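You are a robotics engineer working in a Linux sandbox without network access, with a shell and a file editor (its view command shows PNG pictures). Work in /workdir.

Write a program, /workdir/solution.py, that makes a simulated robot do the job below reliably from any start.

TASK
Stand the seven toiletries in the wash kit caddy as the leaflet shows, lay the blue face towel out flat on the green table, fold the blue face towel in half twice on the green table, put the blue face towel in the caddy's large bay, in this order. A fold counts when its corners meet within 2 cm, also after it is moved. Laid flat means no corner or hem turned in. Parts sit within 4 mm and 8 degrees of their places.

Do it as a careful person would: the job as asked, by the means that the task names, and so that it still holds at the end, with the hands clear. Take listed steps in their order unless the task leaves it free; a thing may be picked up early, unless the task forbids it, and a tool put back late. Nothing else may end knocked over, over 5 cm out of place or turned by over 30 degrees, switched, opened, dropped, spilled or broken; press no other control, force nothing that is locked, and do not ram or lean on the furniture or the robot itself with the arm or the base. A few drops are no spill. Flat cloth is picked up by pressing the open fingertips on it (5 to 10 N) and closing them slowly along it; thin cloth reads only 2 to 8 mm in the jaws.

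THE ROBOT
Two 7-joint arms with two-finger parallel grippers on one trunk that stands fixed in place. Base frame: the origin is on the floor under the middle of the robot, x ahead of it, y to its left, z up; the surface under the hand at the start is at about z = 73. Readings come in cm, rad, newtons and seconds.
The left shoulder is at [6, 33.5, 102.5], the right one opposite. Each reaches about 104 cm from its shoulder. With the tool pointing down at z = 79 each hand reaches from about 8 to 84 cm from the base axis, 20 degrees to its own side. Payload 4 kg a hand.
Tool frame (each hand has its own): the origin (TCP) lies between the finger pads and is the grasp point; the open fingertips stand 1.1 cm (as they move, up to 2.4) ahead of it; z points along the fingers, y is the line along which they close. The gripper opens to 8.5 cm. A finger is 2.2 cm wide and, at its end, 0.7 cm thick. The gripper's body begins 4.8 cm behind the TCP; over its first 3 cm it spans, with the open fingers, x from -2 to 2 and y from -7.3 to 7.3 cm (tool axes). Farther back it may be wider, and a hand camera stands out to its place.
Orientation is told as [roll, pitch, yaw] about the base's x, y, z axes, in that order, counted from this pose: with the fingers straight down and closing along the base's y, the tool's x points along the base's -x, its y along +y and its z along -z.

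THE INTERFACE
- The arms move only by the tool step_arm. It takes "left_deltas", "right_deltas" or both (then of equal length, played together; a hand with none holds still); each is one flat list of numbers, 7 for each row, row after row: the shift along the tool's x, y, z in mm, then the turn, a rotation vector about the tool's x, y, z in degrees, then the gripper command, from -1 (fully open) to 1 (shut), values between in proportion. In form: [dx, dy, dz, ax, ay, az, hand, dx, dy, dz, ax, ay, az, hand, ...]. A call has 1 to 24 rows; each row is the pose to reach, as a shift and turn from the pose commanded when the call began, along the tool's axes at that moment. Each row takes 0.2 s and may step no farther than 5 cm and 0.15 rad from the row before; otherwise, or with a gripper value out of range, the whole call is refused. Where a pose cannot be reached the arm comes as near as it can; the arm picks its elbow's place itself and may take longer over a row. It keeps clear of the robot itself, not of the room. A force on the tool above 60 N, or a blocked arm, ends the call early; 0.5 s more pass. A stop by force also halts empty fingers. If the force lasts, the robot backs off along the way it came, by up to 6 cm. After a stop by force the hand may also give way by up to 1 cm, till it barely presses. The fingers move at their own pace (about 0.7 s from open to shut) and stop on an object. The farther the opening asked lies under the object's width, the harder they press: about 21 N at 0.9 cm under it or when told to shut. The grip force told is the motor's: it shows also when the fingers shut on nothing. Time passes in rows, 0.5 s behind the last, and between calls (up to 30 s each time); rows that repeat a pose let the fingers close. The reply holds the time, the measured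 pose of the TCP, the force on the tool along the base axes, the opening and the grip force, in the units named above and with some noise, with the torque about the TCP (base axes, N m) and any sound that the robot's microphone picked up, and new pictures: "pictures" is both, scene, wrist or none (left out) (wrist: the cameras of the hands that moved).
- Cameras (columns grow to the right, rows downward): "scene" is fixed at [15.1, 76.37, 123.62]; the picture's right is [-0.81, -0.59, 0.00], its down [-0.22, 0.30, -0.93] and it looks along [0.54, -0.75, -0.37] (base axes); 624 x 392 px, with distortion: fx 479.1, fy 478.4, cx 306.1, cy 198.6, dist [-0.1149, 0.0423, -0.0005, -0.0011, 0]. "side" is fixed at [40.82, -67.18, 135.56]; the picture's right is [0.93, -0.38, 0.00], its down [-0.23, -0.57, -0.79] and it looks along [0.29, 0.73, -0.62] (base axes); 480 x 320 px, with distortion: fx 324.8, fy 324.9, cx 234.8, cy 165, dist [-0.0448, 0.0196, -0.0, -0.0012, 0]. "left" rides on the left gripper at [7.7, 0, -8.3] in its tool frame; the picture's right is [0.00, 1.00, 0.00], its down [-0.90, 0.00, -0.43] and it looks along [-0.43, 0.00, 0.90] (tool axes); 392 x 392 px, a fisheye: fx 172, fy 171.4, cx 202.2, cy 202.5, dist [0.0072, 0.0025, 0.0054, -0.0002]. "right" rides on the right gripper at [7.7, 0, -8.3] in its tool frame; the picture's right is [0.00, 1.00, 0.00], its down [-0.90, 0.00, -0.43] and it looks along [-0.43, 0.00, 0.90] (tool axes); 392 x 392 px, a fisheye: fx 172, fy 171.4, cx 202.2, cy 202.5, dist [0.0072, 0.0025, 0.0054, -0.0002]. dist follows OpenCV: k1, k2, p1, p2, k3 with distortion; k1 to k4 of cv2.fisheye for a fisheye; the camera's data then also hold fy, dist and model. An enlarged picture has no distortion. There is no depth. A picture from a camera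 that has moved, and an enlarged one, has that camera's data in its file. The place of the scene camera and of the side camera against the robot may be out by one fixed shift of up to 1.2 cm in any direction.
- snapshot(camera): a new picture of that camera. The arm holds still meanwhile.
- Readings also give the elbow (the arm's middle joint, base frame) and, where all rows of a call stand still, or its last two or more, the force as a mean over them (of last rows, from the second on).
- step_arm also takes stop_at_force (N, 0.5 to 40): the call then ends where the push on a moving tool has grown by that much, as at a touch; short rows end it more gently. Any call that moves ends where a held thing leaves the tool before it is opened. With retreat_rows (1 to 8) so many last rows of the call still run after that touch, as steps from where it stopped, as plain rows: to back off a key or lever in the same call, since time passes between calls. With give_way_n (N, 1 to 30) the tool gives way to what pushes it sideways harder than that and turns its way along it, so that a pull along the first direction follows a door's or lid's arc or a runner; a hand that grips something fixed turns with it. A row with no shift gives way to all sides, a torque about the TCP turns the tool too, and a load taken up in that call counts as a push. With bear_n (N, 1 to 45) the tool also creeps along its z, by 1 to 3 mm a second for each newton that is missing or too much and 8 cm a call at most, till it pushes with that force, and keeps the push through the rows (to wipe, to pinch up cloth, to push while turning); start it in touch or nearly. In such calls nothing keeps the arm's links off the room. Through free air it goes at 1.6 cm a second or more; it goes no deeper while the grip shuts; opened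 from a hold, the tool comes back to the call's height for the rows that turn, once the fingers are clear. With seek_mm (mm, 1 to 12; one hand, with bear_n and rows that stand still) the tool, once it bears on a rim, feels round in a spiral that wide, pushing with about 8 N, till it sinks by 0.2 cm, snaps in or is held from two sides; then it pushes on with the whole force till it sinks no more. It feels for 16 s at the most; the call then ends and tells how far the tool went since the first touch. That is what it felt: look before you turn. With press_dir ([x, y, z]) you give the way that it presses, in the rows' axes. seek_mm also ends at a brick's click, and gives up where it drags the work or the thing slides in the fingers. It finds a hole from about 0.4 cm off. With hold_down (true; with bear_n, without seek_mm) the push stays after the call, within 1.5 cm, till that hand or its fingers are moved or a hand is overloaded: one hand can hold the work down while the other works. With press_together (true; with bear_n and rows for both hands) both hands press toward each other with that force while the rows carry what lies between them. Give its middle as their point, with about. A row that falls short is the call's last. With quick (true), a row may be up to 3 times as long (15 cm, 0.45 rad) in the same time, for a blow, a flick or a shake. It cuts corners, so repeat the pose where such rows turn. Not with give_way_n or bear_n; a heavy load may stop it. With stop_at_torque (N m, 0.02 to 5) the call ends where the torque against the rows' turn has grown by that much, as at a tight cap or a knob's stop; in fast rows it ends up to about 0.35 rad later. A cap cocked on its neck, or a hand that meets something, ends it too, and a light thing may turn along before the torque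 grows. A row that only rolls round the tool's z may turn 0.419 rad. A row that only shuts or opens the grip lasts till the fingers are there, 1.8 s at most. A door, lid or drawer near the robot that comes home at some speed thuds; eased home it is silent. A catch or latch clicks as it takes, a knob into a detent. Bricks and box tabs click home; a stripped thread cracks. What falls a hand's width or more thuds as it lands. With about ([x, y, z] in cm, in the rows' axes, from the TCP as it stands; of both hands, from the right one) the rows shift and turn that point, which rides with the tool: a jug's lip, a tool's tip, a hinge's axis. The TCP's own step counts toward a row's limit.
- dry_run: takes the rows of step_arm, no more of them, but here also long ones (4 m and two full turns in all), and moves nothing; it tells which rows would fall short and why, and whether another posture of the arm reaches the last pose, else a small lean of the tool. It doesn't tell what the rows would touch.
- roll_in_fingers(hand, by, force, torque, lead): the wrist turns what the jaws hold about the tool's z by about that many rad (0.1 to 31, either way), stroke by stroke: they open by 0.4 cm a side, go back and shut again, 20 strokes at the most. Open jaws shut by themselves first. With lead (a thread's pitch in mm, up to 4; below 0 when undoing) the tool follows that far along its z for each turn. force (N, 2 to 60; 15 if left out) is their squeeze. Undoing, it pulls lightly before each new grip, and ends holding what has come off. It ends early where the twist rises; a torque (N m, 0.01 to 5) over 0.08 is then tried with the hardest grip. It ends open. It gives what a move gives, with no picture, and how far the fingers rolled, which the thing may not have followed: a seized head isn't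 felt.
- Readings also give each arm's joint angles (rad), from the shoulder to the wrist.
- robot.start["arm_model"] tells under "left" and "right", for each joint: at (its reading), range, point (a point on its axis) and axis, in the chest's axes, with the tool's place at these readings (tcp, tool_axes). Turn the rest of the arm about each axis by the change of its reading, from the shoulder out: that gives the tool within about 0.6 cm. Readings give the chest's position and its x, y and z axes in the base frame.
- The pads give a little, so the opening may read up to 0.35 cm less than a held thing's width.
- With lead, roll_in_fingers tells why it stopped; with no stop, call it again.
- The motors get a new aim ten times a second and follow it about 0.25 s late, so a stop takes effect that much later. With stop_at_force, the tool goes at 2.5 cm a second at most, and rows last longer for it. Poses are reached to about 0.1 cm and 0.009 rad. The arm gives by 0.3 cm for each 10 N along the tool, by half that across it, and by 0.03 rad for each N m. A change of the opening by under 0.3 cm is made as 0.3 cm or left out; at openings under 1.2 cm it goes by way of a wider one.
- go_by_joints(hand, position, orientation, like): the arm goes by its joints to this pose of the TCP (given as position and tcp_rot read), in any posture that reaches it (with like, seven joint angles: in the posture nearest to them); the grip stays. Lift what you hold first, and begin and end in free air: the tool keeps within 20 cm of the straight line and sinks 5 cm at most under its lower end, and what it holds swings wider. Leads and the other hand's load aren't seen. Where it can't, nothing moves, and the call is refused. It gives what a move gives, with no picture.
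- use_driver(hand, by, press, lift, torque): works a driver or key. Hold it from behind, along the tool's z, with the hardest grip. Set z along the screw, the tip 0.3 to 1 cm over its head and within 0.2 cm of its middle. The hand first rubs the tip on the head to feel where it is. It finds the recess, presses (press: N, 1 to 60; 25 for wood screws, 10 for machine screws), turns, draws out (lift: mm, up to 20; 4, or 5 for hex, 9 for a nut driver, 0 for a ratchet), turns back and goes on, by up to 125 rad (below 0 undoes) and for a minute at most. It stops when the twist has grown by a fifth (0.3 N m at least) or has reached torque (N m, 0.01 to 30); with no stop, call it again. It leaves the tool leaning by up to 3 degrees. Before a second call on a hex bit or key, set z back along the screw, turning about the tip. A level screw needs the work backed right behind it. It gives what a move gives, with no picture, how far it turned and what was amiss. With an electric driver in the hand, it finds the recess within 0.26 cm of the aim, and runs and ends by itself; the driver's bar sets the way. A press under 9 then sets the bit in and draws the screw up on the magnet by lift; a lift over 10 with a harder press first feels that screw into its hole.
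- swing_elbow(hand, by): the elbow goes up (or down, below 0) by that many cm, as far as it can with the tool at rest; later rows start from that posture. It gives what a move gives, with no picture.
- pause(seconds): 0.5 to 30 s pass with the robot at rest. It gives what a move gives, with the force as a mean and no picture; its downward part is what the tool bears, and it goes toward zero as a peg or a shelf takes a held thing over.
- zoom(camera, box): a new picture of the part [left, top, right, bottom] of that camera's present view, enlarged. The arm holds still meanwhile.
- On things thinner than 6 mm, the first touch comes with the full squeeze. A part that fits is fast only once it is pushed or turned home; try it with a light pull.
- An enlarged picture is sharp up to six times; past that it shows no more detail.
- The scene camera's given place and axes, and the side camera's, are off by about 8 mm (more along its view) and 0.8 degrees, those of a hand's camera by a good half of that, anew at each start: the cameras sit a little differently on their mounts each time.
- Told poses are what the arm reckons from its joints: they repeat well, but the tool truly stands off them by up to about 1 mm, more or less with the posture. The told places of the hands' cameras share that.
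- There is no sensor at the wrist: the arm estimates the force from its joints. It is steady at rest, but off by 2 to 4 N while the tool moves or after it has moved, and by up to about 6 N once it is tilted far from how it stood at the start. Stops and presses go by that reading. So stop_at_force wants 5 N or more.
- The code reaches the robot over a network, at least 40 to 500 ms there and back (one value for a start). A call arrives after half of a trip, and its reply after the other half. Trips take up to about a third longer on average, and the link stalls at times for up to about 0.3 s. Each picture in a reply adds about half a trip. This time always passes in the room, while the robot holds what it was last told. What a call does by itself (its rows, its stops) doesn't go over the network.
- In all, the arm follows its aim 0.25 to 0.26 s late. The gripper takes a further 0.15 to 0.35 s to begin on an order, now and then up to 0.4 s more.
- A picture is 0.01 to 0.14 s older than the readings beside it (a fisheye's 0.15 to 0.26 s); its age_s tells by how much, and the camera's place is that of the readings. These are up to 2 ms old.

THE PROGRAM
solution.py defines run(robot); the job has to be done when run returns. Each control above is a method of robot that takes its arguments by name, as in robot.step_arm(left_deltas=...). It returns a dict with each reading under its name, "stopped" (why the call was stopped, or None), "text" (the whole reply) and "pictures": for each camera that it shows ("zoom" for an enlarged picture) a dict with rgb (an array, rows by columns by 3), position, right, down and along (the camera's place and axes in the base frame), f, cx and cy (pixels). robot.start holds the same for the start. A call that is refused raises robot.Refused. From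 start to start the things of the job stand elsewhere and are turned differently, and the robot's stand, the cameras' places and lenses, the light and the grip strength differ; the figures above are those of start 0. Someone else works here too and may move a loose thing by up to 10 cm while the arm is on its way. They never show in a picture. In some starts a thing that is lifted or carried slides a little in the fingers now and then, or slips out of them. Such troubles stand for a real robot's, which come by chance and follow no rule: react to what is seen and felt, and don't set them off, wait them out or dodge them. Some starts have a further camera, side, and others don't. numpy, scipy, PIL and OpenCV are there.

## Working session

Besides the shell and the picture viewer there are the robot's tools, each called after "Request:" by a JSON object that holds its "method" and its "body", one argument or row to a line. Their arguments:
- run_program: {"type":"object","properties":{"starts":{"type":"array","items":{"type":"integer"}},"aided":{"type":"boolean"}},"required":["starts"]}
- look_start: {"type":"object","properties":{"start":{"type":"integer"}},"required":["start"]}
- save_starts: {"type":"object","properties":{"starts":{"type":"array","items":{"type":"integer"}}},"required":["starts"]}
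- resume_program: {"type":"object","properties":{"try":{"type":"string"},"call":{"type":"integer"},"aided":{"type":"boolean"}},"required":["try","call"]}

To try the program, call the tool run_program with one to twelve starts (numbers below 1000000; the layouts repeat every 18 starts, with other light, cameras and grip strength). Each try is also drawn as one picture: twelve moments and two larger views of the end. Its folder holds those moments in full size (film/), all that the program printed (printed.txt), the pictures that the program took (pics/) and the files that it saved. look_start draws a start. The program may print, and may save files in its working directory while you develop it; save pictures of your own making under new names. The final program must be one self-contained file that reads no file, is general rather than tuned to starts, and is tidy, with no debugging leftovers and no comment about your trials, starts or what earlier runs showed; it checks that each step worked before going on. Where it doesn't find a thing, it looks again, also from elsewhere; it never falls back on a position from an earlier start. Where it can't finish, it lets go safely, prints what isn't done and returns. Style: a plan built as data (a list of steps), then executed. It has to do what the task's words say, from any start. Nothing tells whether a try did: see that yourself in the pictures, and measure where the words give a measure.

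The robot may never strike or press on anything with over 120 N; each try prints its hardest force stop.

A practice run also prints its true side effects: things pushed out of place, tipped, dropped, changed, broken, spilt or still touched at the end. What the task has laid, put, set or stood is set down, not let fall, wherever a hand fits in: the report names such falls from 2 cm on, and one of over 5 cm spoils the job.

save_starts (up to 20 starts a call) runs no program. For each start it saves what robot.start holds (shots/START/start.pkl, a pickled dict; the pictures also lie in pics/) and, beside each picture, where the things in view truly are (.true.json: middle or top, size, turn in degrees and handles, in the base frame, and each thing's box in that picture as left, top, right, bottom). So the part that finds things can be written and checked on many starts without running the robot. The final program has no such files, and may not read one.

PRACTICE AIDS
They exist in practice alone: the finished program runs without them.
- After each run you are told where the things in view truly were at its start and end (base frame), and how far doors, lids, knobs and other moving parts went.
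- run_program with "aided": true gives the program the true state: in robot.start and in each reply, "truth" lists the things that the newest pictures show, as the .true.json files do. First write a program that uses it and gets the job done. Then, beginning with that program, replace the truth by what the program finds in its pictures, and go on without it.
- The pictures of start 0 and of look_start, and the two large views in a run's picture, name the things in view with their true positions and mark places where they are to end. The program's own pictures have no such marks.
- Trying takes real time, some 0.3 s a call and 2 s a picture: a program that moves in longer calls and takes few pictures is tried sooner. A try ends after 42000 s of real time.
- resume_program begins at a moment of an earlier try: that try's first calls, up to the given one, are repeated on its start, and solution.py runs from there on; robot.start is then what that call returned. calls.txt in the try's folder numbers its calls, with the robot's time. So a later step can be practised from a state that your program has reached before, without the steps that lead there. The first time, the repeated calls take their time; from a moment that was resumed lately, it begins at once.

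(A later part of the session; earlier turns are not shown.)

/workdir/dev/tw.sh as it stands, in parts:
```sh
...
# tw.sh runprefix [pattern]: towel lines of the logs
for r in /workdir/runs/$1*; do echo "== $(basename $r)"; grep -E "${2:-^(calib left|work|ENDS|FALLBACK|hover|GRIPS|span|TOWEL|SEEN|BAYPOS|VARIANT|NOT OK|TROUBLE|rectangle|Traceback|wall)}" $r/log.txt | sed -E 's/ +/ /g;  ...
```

View /workdir/dev/a.png

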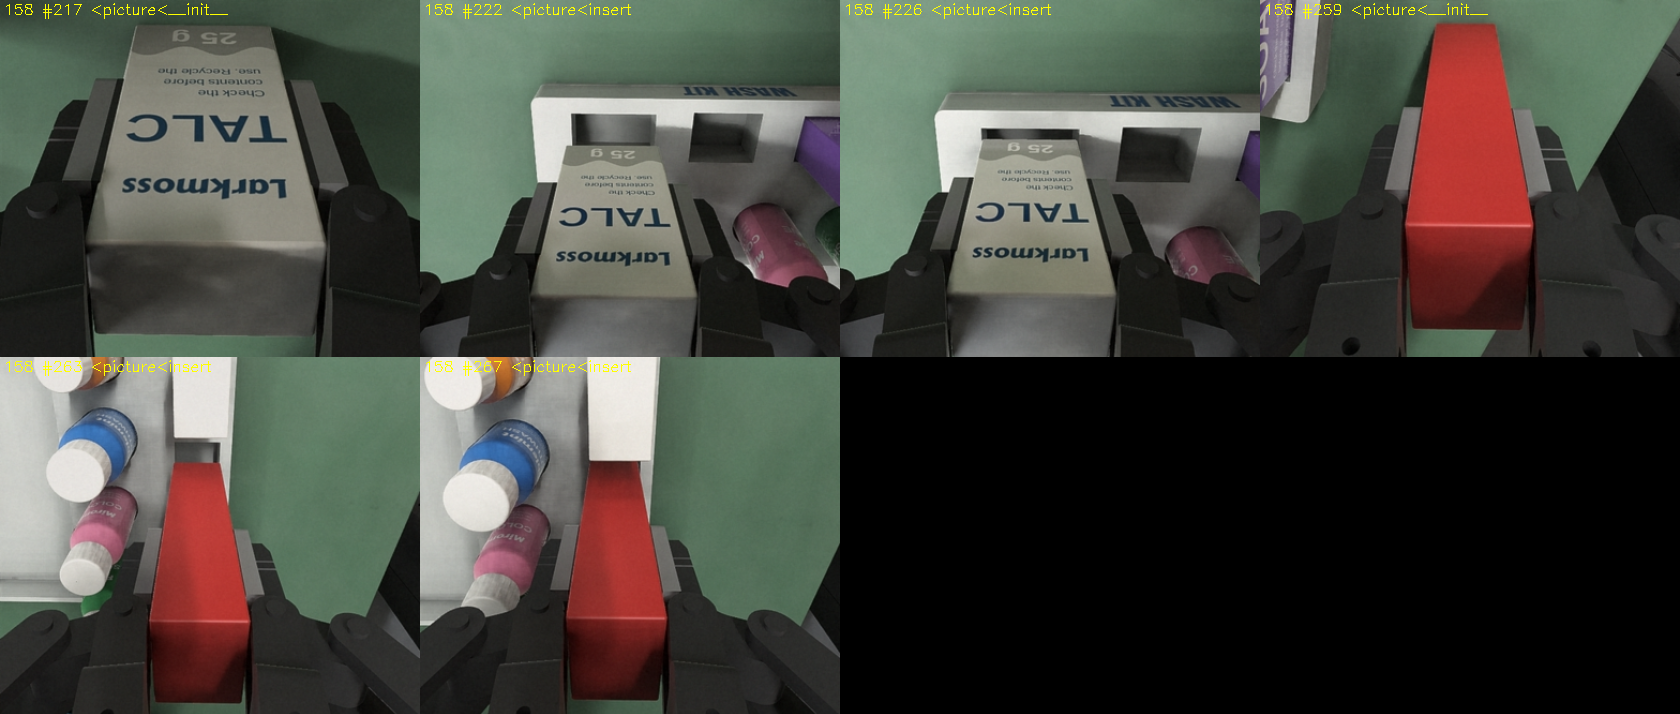

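```bash
cd /workdir; cat dev/p3_things.py; sed -n 1,98p dev/p2_edges.py | grep -vE '^\s*$'
```

```text
# ---------------------------------------------------------------- the things of the job

TABLE = 73.0
FLOOR = TABLE + 0.4
RIM = TABLE + 2.4
CAP = 1.4
CADDY_SIZE = (28.2, 19.8)
BAY_MIDDLE, BAY_SIZE = (4.8, 0.0), (17.4, 18.6)
TABLE_GREEN = np.array([0.76, 1.0, 0.89])
COLOURS = {  # hue, how far it may differ, least saturation
    "green": (140, 22, 0.45), "pink": (322, 22, 0.18), "blue": (217, 11, 0.55), "orange": (32, 16, 0.45),
    "purple": (260, 24, 0.25), "red": (2, 16, 0.42), "towel": (200, 14, 0.38), "table": (152, 26, 0.17)}


class Toiletry:
    """A bottle or a box. Its own axes: x along its width, z up from the middle of its foot."""

    def __init__(self, name, colour, size, socket):
        self.name, self.colour, self.size, self.socket = name, colour, np.array(size), socket
        self.height = size[2]
        self.round = name.endswith("bottle")
        self.top_colour = "white" if self.round else colour
        self.foot, self.axes = None, np.eye(3)
        self.likely, self.stowed = [], False

    def section(self, z, scale=1.0, play=0.0):
        if self.round:
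            return ring([0.0, 0.0, z], scale * self.size[0] / 2 + play)
        return rectangle([0.0, 0.0, z], scale * self.size[:2] + 2 * play)

    def top(self):
        return self.section(self.height, 0.745) if self.round else self.section(self.height, play=-0.02)

    def outline(self, eye):
        """Its clear edges, seen from a point above and beside it, in its own axes."""
        def facing(section):
            return ((eye - section[:, 0]) * np.cross(section[:, 1], UP)).sum(1) > 0

        base, front = self.section(0.03), facing(self.section(0.0))
        edges = [self.top(), base[front], base[front]]
        if self.round:
            edges.append(self.section(self.height - CAP, 0.75)[front])
        for index in np.flatnonzero(front != np.roll(front, 1)):
            low = (base[index - 1, 0] + base[index, 0]) / 2
            if not self.round:
                low[:2] = np.sign(low[:2]) * self.size[:2] / 2
            edges.append(stroke(low, low + UP * (self.height - 3.0), 12))
        return np.vstack(edges)

    def face(self, eye):
        """Points all over the side that is turned toward a point, in its own axes."""
        across, z = (grid.ravel() for grid in np.meshgrid(np.linspace(-1, 1, 17), np.arange(0.25, self.height - 0.3, 0.1)))
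        if self.round:
            radius = self.size[0] / 2 * np.interp(self.height - z, [CAP, CAP + 0.5, CAP + 1.3], [0.74, 0.88, 1.0])
            return np.vstack([radius * heading(angle_of(eye) + 0.85 * across), z]).T
        front = np.eye(2)[np.abs(eye[:2]).argmax()] * np.sign(eye[:2])
        return np.column_stack([(front + 0.8 * np.outer(across, left_of(front))) * self.size[:2] / 2, z])

    def hull(self):
        """Points all round it, where it now is."""
        rounds = [self.section(z)[:, 0] for z in np.linspace(0.0, self.height, 7)]
        if not self.round:
            rounds.append(block([0, 0, self.height / 2], self.size / 2))
        return np.vstack(rounds) @ self.axes.T + self.foot

    def stand(self, xy, yaw=0.0, z=TABLE):
        self.foot, self.axes = np.array([xy[0], xy[1], z]), turned([0.0, 0.0, yaw])


def leaflet():
    """The toiletries in the leaflet's order, each with its socket in the caddy's axes."""
    return [Toiletry("shampoo bottle", "green", (2.8, 2.8, 8.8), (-6.9, 6.6)),
            Toiletry("cologne bottle", "pink", (2.8, 2.8, 8.8), (-6.9, 2.1)),
            Toiletry("mouthwash bottle", "blue", (3.3, 3.3, 7.8), (-6.9, -2.4)),
            Toiletry("lotion bottle", "orange", (2.4, 2.4, 8.0), (-6.9, -6.8)),
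            Toiletry("soap box", "purple", (5.0, 2.2, 7.2), (-12.1, 5.6)),
            Toiletry("talc box", "white", (3.8, 2.2, 7.6), (-12.1, -6.0)),
            Toiletry("toothpaste box", "red", (3.0, 2.4, 10.5), (-12.1, -0.6))]


class Caddy:
    """Its own axes: x from the sockets toward the large bay, the origin in its middle."""

    def __init__(self, toiletries):
        self.toiletries = toiletries
        self.place = np.zeros(3)

    def at(self, spot, z=RIM):
        return np.append(self.place[:2] + turned([0, 0, self.place[2]])[:2, :2] @ spot, z)

    def own(self, points):
        return (np.asarray(points)[..., :2] - self.place[:2]) @ turned([0, 0, self.place[2]])[:2, :2]

    def covers(self, points, margin=0.0):
        return (np.abs(self.own(points)) < np.array(CADDY_SIZE) / 2 + margin).all(-1)

    def sockets(self, toiletries):
        return [reverse(placed(thing.section(0.0, play=0.09), [*thing.socket, 0.0], turned([0, 0, np.pi / 2])))
                for thing in toiletries]

    def edges(self):
        """The rims of the empty sockets and of the deck round them."""
        near, far, half = -CADDY_SIZE[0] / 2, BAY_MIDDLE[0] - BAY_SIZE[0] / 2, CADDY_SIZE[1] / 2
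        deck = rectangle([(near + far) / 2, 0.0, 0.0], (far - near, 2 * half), 16, 1.0)
        return np.vstack([deck, *self.sockets(thing for thing in self.toiletries if not thing.stowed)])

    def laid(self, outline, place=None):
        x, y, yaw = self.place if place is None else place
        return placed(outline, [x, y, RIM], turned([0.0, 0.0, yaw]))

    def stencil(self, yaw, cell):
        """How the caddy looks from above: light, with darker sockets, on a dark ground."""
        half = int(19 / cell)
        image = np.zeros((2 * half + 1,) * 2, np.float32)
        shapes = [(rectangle([0, 0, 0], CADDY_SIZE, spare=0.0), 1.0),
                  *((socket, 0.0) for socket in self.sockets(self.toiletries))]
        for outline, value in shapes:
            cells = self.laid(outline, (0.0, 0.0, yaw))[:, 0, 1::-1] / cell + half
            cv2.fillPoly(image, [np.int32(np.round(cells * 16))], value, shift=4)
        return image


class Chart:
    """A level grid of places, rows along x and columns along y."""

    def __init__(self, low, high, cell):
        self.low, self.cell = np.array(low, float), cell
        self.xy = np.dstack(np.meshgrid(*(np.arange(a, b, cell) for a, b in zip(low, high)), indexing="ij"))

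    def at(self, z):
        return np.dstack([self.xy, np.full(self.xy.shape[:2], z)])

    def paint(self, view, z, image=None):
        """What a view shows on this grid at a height, and where it shows anything."""
        points = self.at(z)
        pixels, local = view.project(points), (points - view.place) @ view.axes
        above_fingers = local[..., 1] < 0.16 * local[..., 2]
        return view.sample(pixels, image), view.shows(pixels) & above_fingers

    def blurred(self, image, radius):
        return cv2.GaussianBlur(np.float32(image), (0, 0), radius / self.cell)

    def grown(self, mask, by):
        """The mask, grown or (below 0) shrunk by so much."""
        if by < 0:
            return ~self.grown(~mask, -by)
        return cv2.distanceTransform(np.uint8(~mask), cv2.DIST_L2, 5) * self.cell <= by

    def value(self, image, xy):
        """The image's values at places."""
        return ndimage.map_coordinates(np.float32(image), np.moveaxis((xy - self.low) / self.cell, -1, 0), order=1)

    def peaks(self, scores, count, apart):
        scores = scores.copy()
        for _ in range(count):
            index = np.unravel_index(scores.argmax(), scores.shape)
            yield self.xy[index], float(scores[index])
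            scores[np.linalg.norm(self.xy - self.xy[index], axis=2) < apart] = -np.inf


class Palette:
    """Tells colours apart, with the camera's cast taken out by the green of the table."""

    def __init__(self, table_colour=TABLE_GREEN):
        self.gain = np.float32(TABLE_GREEN * table_colour[1] / table_colour)

    def match(self, view, colour):
        """An image that tells, from 0 to 1, where the view has that colour."""
        rgb = cv2.GaussianBlur(np.float32(view.rgb), (0, 0), 0.6) * self.gain / 255
        hue, saturation, value = np.moveaxis(cv2.cvtColor(rgb, cv2.COLOR_RGB2HSV), -1, 0)
        if colour == "white":
            bright = np.clip(1.1 * np.median(value), 0.3, 0.45)
            return np.clip((0.2 - saturation) / 0.06, 0, 1) * np.clip((value - bright) / 0.12, 0, 1)
        middle, width, least = COLOURS[colour]
        return (np.clip(3 - 3 * np.abs(wrapped(hue - middle, 360)) / (1.2 * width), 0, 1)
                * np.clip((saturation - least) / 0.1 + 0.5, 0, 1) * (value > 0.12))


def spot_caddy(caddy, view):
    """The caddy's rough place in a wide picture, and how well it matches."""
    chart = Chart((10, -75), (105, 45), 0.3)
    colours, seen = chart.paint(view, RIM)
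    light = colours.min(2)
    light = np.where(seen, light, np.median(light[seen])).astype(np.float32)
    light = chart.blurred(light, 0.2) - 0.8 * chart.blurred(light, 2.5)
    best = (-1.0, None)
    for yaw in np.arange(-np.pi, np.pi, 0.04):
        stencil = caddy.stencil(yaw, chart.cell)
        stencil = chart.blurred(stencil, 0.2) - 0.8 * chart.blurred(stencil, 2.5)
        _, score, _, (column, row) = cv2.minMaxLoc(cv2.matchTemplate(light, stencil, cv2.TM_CCOEFF_NORMED))
        if score > best[0]:
            best = (score, np.append(chart.xy[row + len(stencil) // 2, column + len(stencil) // 2], yaw))
    return best[1], best[0]


def standing_scores(thing, views, chart, palette):
    """For each place, how much the views look as if the thing stood there."""
    tops, bodies, shadows, counts = [], [], [], []
    radius = 0.37 * thing.size[0] if thing.round else 0.5 * thing.size[1]
    for view in views:
        colour = palette.match(view, thing.colour)
        top, seen = chart.paint(view, TABLE + thing.height, palette.match(view, thing.top_colour))
        tops.append(seen * (chart.blurred(top, 0.6 * radius) - 0.7 * chart.blurred(top, 1.2 * thing.size[0])))
        column = [chart.paint(view, TABLE + z, colour)[0] for z in np.linspace(1, thing.height - 1.5, 4)]
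        bodies.append(seen * chart.blurred(np.mean(column, 0), 0.5 * thing.size[1]))
        shadows.append(np.where(seen, top, 1.0))
        counts.append(seen)
    count = np.maximum(np.sum(counts, 0), 1.5)
    common = chart.blurred(np.min(shadows, 0) * np.any(counts, 0), 1.2)
    around = np.max([np.roll(common, np.round(5.5 * heading(angle) / chart.cell).astype(int), (0, 1))
                     for angle in np.arange(0, 2 * np.pi, 0.5)], 0)
    return np.maximum(np.sum(tops, 0) / count, 0) * np.sqrt(np.sum(bodies, 0) / count) * (1 - 0.85 * around)


def fit_standing(thing, view, palette, xy, z=TABLE, search=2.5):
    """Fits the thing's top near a place. Returns x, y and yaw, or None if it does not stand there."""
    chart = Chart(np.array(xy) - search - 4, np.array(xy) + search + 4, 0.06)
    top_colour = palette.match(view, thing.top_colour)
    colours, lid = (chart.paint(view, z + thing.height, image)[0] for image in (view.rgb, top_colour))
    slope = np.linalg.norm(np.gradient(chart.blurred(colours, 0.06), axis=(0, 1)), axis=(0, 3))
    edges, half = chart.blurred(np.minimum(slope, 8.0) / 8.0, 0.08), int(4 / chart.cell)
    best = (-np.inf, None)
    for yaw in [0.0] if thing.round else np.arange(0, np.pi, 0.06):
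        cells = placed(thing.top(), np.zeros(3), turned([0, 0, yaw]))[:, 0, :2] / chart.cell
        size = np.array(lid.shape) - 2 * half

        def mean_at(image, spots):
            corners = np.round(spots).astype(int) + half
            return np.mean([image[a:a + size[0], b:b + size[1]] for a, b in corners], 0)

        scores = mean_at(edges, cells) + mean_at(lid - edges, 0.8 * cells) - 0.3 * mean_at(lid, 1.25 * cells)
        index = np.unravel_index(scores.argmax(), scores.shape)
        if scores[index] > best[0]:
            best = (scores[index], np.append(chart.xy[index[0] + half, index[1] + half], yaw))
    found, share = fit_outlines(
        lambda p: [(view, placed(thing.top(), [p[0], p[1], z], turned([0, 0, p[2]])))],
        best[1], (0.2, 0.12), spread=(1, 1, 0.01 if thing.round else 1))
    log('fit_standing',thing.name,found,round(share,2))  #DBG
    fits = share > (0.45 if thing.round else 0.6)
    return found if fits and shows_colours(thing, view, palette, [*found[:2], z], found[2]) else None


def shows_colours(thing, view, palette, foot, yaw):
    """Whether the view has the thing's colours where it would stand."""
    def share(points, colour):
        return view.sample(view.project(points @ turned([0, 0, yaw]).T + foot), palette.match(view, colour)).mean()

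    body = np.vstack([thing.section(thing.height - depth, 0.93)[:, 0] for depth in (2.7, 4.0)])
    log('colours',round(share(thing.top()[:, 0] * [0.7, 0.7, 1], thing.top_colour),2),round(share(body, thing.colour),2))  #DBG
    return (share(thing.top()[:, 0] * [0.7, 0.7, 1], thing.top_colour) > 0.65
            and (not thing.round or share(body, thing.colour) > 0.06))


def still_stands(thing, view, palette):
    """Whether a close view shows the thing's top where it was measured."""
    top = placed(thing.top(), thing.foot, thing.axes)
    _, share = fit_outlines(lambda p: [(view, placed(top, [*p, 0.0], np.eye(3)))], (0, 0), (0.3, 0.12), spread=(1, 1))
    inside = (top[:, 0] + top[:, 0].mean(0)) / 2
    log('still',round(share,2),view.sample(view.project(inside), palette.match(view, "table")).mean())  #DBG
    return share > 0.45 and view.sample(view.project(inside), palette.match(view, "table")).mean() < 0.6


def fit_gripped(thing, view):
    """The foot of a thing that stands between the closed fingers, as the hand's camera sees it."""
    outline = placed(thing.outline((view.place - thing.foot) @ thing.axes), thing.foot, thing.axes)
    shifts = lattice((0.02, 0.02, 0.0), (15, 15, 0))
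    scores = sharpness(view, outline, outline[:, 0] + shifts[:, None])
    return thing.foot + shifts[np.argmax(scores - 0.25 * np.linalg.norm(shifts, axis=1))]


def print_of(view, points):
    """The fine pattern, such as lettering, that a view shows at the points; scaled to unit length."""
    scale = np.linalg.norm(points.reshape(-1, 3)[0] - view.place) / view.focal[0]
    image = np.sqrt(np.float32(view.rgb)).mean(2)
    image = cv2.GaussianBlur(image, (0, 0), 0.04 / scale) - cv2.GaussianBlur(image, (0, 0), 0.13 / scale)
    values = np.tanh(view.sample(view.project(points), image) / 0.5)
    return values / np.linalg.norm(values, axis=-1, keepdims=True)
# ---------------------------------------------------------------- fitting outlines to pictures
def ring(middle, radius, count=32):
    """Points on a level circle, and the directions along it (counterclockwise)."""
    outward = heading(np.linspace(0, 2 * np.pi, count, endpoint=False)).T
    flat = np.zeros((count, 1))
    return np.stack([middle + np.hstack([radius * outward, flat]), np.hstack([left_of(outward.T).T, flat])], 1)
def stroke(start, end, count=8, spare=0.25):
    """Points on a straight edge, and the direction along it."""
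    start, end = np.asarray(start, float), np.asarray(end, float)
    along = unit(end - start)
    points = np.linspace(start + spare * along, end - spare * along, count)
    return np.stack([points, np.tile(along, (count, 1))], 1)
def rectangle(middle, size, count=8, spare=0.25):
    corners = middle + np.array([[1, -1, 0], [1, 1, 0], [-1, 1, 0], [-1, -1, 0]]) * [size[0] / 2, size[1] / 2, 0]
    return np.vstack([stroke(corners[k - 1], corners[k], count, spare) for k in range(4)])
def reverse(outline):
    return outline * [[1.0], [-1.0]]
def placed(outline, origin, axes):
    return outline @ axes.T + [origin, np.zeros(3)]
class Trace:
    """Where a picture shows an outline: the first clear step of colour, coming from its left side."""
    def __init__(self, view, outline, reach):
        points = outline[:, 0]
        pixels = view.project(points)
        along = view.project(points + 0.01 * outline[:, 1]) - pixels
        self.across = -left_of(-along.T).T / np.linalg.norm(along, axis=1, keepdims=True)
        self.scale = np.abs((points - view.place) @ view.axes[:, 2]) / view.focal[0]
        span = int(np.clip(reach / np.median(self.scale), 2, 60)) + 3
        steps = np.arange(-span, span + 1)
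        lines = pixels[:, None] + steps[:, None] * self.across[:, None]
        beside = left_of(self.across.T).T[:, None]
        colours = np.mean([view.sample(lines + k * beside) for k in (-2, -1, 0, 1, 2)], 0)
        change = np.linalg.norm(colours[:, 2:] - colours[:, :-2], axis=2)
        before = np.cumsum(np.maximum(change - 8, 0), 1)
        merit = np.minimum(change, 40 + 0.1 * change)[:, 2:-1] - 0.5 * before[:, :-3]
        rows, best = np.arange(len(points)), merit.argmax(1) + 2
        for _ in range(2):
            best = np.clip(best + (change[rows, best + 1] > change[rows, best]), 1, change.shape[1] - 2)
        low, peak, high = (change[rows, best + k] for k in (-1, 0, 1))
        offset = steps[best + 1] + np.clip(0.5 * (high - low) / np.maximum(2 * peak - low - high, 1e-6), -1, 1)
        self.pixels = pixels + offset[:, None] * self.across
        self.inside = view.shows(lines[:, 0]) & view.shows(lines[:, -1])
        self.found = self.inside & (peak > 12)
    def misses(self, view, outline):
        """How far each point of the outline lies from the traced edge."""
        return ((view.project(outline[:, 0]) - self.pixels) * self.across).sum(1) * self.scale * self.found
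def fit_outlines(scene, guess, reaches, spread=None):
    """Tunes the numbers for which scene(numbers) gives pairs of a view and an outline.
    Returns the numbers and the share of the outlines that then lies on an edge.
    """
    numbers = guess = np.array(guess, float)
    weight = 0.0 if spread is None else 0.02 / np.asarray(spread)
    for reach in reaches:
        traces = [Trace(view, outline, reach) for view, outline in scene(numbers)]
        def misses(values):
            return np.concatenate([trace.misses(*pair) for trace, pair in zip(traces, scene(values))])
        numbers = least_squares(lambda values: np.r_[misses(values), (values - guess) * weight], numbers,
                                loss="cauchy", f_scale=max(0.02, reach / 5), max_nfev=25).x
    found = np.concatenate([trace.found for trace in traces])
    inside = np.concatenate([trace.inside for trace in traces])
    near = np.abs(misses(numbers)) < np.maximum(0.06, np.concatenate([trace.scale for trace in traces]))
    return numbers, float((found & near).sum() / max(inside.sum(), 0.5 * len(inside)))
def sharpness(view, outline, placings):
    """Rates many placings of an outline's points by the steps of colour across it."""
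    along = view.project(outline[:, 0] + 0.01 * outline[:, 1]) - view.project(outline[:, 0])
    x, y = left_of(along.T) / np.linalg.norm(along, axis=1)
    down, right = np.gradient(cv2.GaussianBlur(np.sqrt(np.float32(view.rgb)), (0, 0), 1.5), axis=(0, 1))
    tensor = np.dstack([(right * right).sum(2), (right * down).sum(2), (down * down).sum(2)])
    steps = (view.sample(view.project(placings), tensor) * np.column_stack([x * x, 2 * x * y, y * y])).sum(-1)
    return (1 - 0.35 / (np.sqrt(np.abs(steps)) + 0.35)).mean(-1)
def lattice(steps, counts):
    """All combinations of up to so many steps either way."""
    rows = (step * np.arange(-count, count + 1) for step, count in zip(steps, counts))
    return np.stack(np.meshgrid(*rows), -1).reshape(-1, len(steps))
```

```bash
cd /workdir && grep -B3 -h "TROUBLE the .* slipped" runs/01[01]*/log.txt | grep -E "left the tool|TROUBLE|^carry" | sed -E 's/ q\[[^]]*\]//g; s/ +/ /g; s/\[ /[/g' | cut -c1-170; grep -h -E "^(SLID|gripped)" runs/01[01]*/log.txt | grep -c SLID; grep -E "^SLID" runs/01[01]*/log.txt | cut -c6-60; grep -h "^slide" runs/01[01]*/log.txt | awk '{print $(NF-1)}' | sort -n | head -12 | tr '\n' ' '; grep -h "^grip " runs/011*/log.txt | sed -E 's/np.float64//g; s/array//g' | awk -F'[()]' '{print $1,$7}' | sort | uniq -c; grep -h "^caddy" runs/011*/log.txt | awk '{print $NF}' | sort -n | head -20 | tr '\n' ' '; grep -c SEEK runs/011*/log.txt | tr '\n' ' '
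```

```text
carry 78.4 [47.27 -13.78]
#68 125s step carry<insert R[44.68 -10.81 84.48][0 0 59] F[0 0 -1] w2.21 g0 STOP stopped in row 5 (right hand): the held thing left the tool; the commanded pose is now th
TROUBLE the shampoo bottle slipped out of the fingers
carry 78.4 [51.11 -37.79]
#190 323s step carry<insert R[51.14 -38.11 83.83][0 0 88] F[0 0 -1] w1.68 g0 STOP stopped in row 6 (right hand): the held thing left the tool; the commanded pose is now t
TROUBLE the lotion bottle slipped out of the fingers
carry 78.4 [43.65 -21.02]
#90 175s step carry<insert R[37.52 -25.96 84.52][0 0 88] F[1 -1 -1] w2.22 g0 STOP stopped in row 5 (right hand): the held thing left the tool; the commanded pose is now t
TROUBLE the cologne bottle slipped out of the fingers
carry 78.4 [61.19 -26.82]
#156 288s step carry<insert R[62.5 -32.29 83.47][0 0 108] F[-1 -1 -2] w2.69 g0 STOP stopped in row 5 (right hand): the held thing left the tool; the commanded pose is now
TROUBLE the mouthwash bottle slipped out of the fingers
carry 78.4 [47.43 -6.42]
#263 472s step carry<insert R[48.41 -2.54 82.96][0 0 -81] F[1 2 -2] w4.41 g0 STOP stopped in row 5 (right hand): the held thing left the tool; the commanded pose is now t
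TROUBLE the soap box slipped out of the fingers
carry 81.6 [42.65 -6.27]
#356 612s step carry<insert R[39.17 5.06 91.1 ][0 0 -104] F[0 2 0] w2.22 g0 STOP stopped in row 5 (right hand): the held thing left the tool; the commanded pose is now th
TROUBLE the toothpaste box slipped out of the fingers
TROUBLE the soap box slipped out of the fingers
26
010_start126/log.txt:SLID [0.02 0.05 5.37]
010_start127/log.txt:SLID [-0.06  0.03  5.18]
010_start127/log.txt:SLID [-0.02  0.03  7.74]
010_start136/log.txt:SLID [ 0.04 -0.04  4.85]
011_start146/log.txt:SLID [-0.01  0.04  6.1 ]
011_start146/log.txt:SLID [-0.03  0.06  4.42]
011_start146/log.txt:SLID [-0.11  0.08  4.91]
011_start146/log.txt:SLID [ 0.1   0.04 10.69]
011_start146/log.txt:SLID [ 0.02  0.04 10.73]
011_start147/log.txt:SLID [-0.38  0.01  5.4 ]
011_start147/log.txt:SLID [-0.03 -0.01  4.49]
011_start148/log.txt:SLID [-0.1  -0.03  4.92]
011_start148/log.txt:SLID [ 0.04 -0.02 11.08]
011_start152/log.txt:SLID [ 0.07 -0.03 10.78]
011_start152/log.txt:SLID [ 0.01 -0.03 10.7 ]
011_start154/log.txt:SLID [-0.03  0.05  6.06]
011_start154/log.txt:SLID [-0.05  0.07  4.5 ]
011_start157/log.txt:SLID [-0.03 -0.01  5.03]
011_start158/log.txt:SLID [ 0.15 -0.02  6.29]
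011_start158/log.txt:SLID [-0.07 -0.    4.51]
011_start158/log.txt:SLID [-0.12 -0.02  7.82]
011_start159/log.txt:SLID [-0.04 -0.02  6.1 ]
011_start159/log.txt:SLID [-0.39 -0.01  6.43]
011_start159/log.txt:SLID [ 0.07  0.   10.72]
011_start161/log.txt:SLID [-0.02 -0.    5.54]
011_start161/log.txt:SLID [-0.04  0.07 10.68]
0.37 0.53 0.6 0.62 0.62 0.63 0.64 0.64 0.67 0.68 0.69 0.69      13 grip cologne bottle  2.8
     11 grip lotion bottle  2.4
     13 grip mouthwash bottle  3.3
     18 grip shampoo bottle  2.8
     19 grip soap box  5.0
     13 grip talc box  3.8
      2 grip toothpaste box  2.4
     14 grip toothpaste box  3.0
21 21 26 26 26 26 28 28 31 37 38 38 38 38 40 41 42 42 44 44 runs/011_start146/log.txt:0 runs/011_start147/log.txt:0 runs/011_start148/log.txt:0 runs/011_start152/log.txt:0 runs/011_start154/log.txt:0 runs/011_start157/log.txt:0 runs/011_start158/log.txt:0 runs/011_start159/log.txt:0 runs/011_start161/log.txt:0 
```

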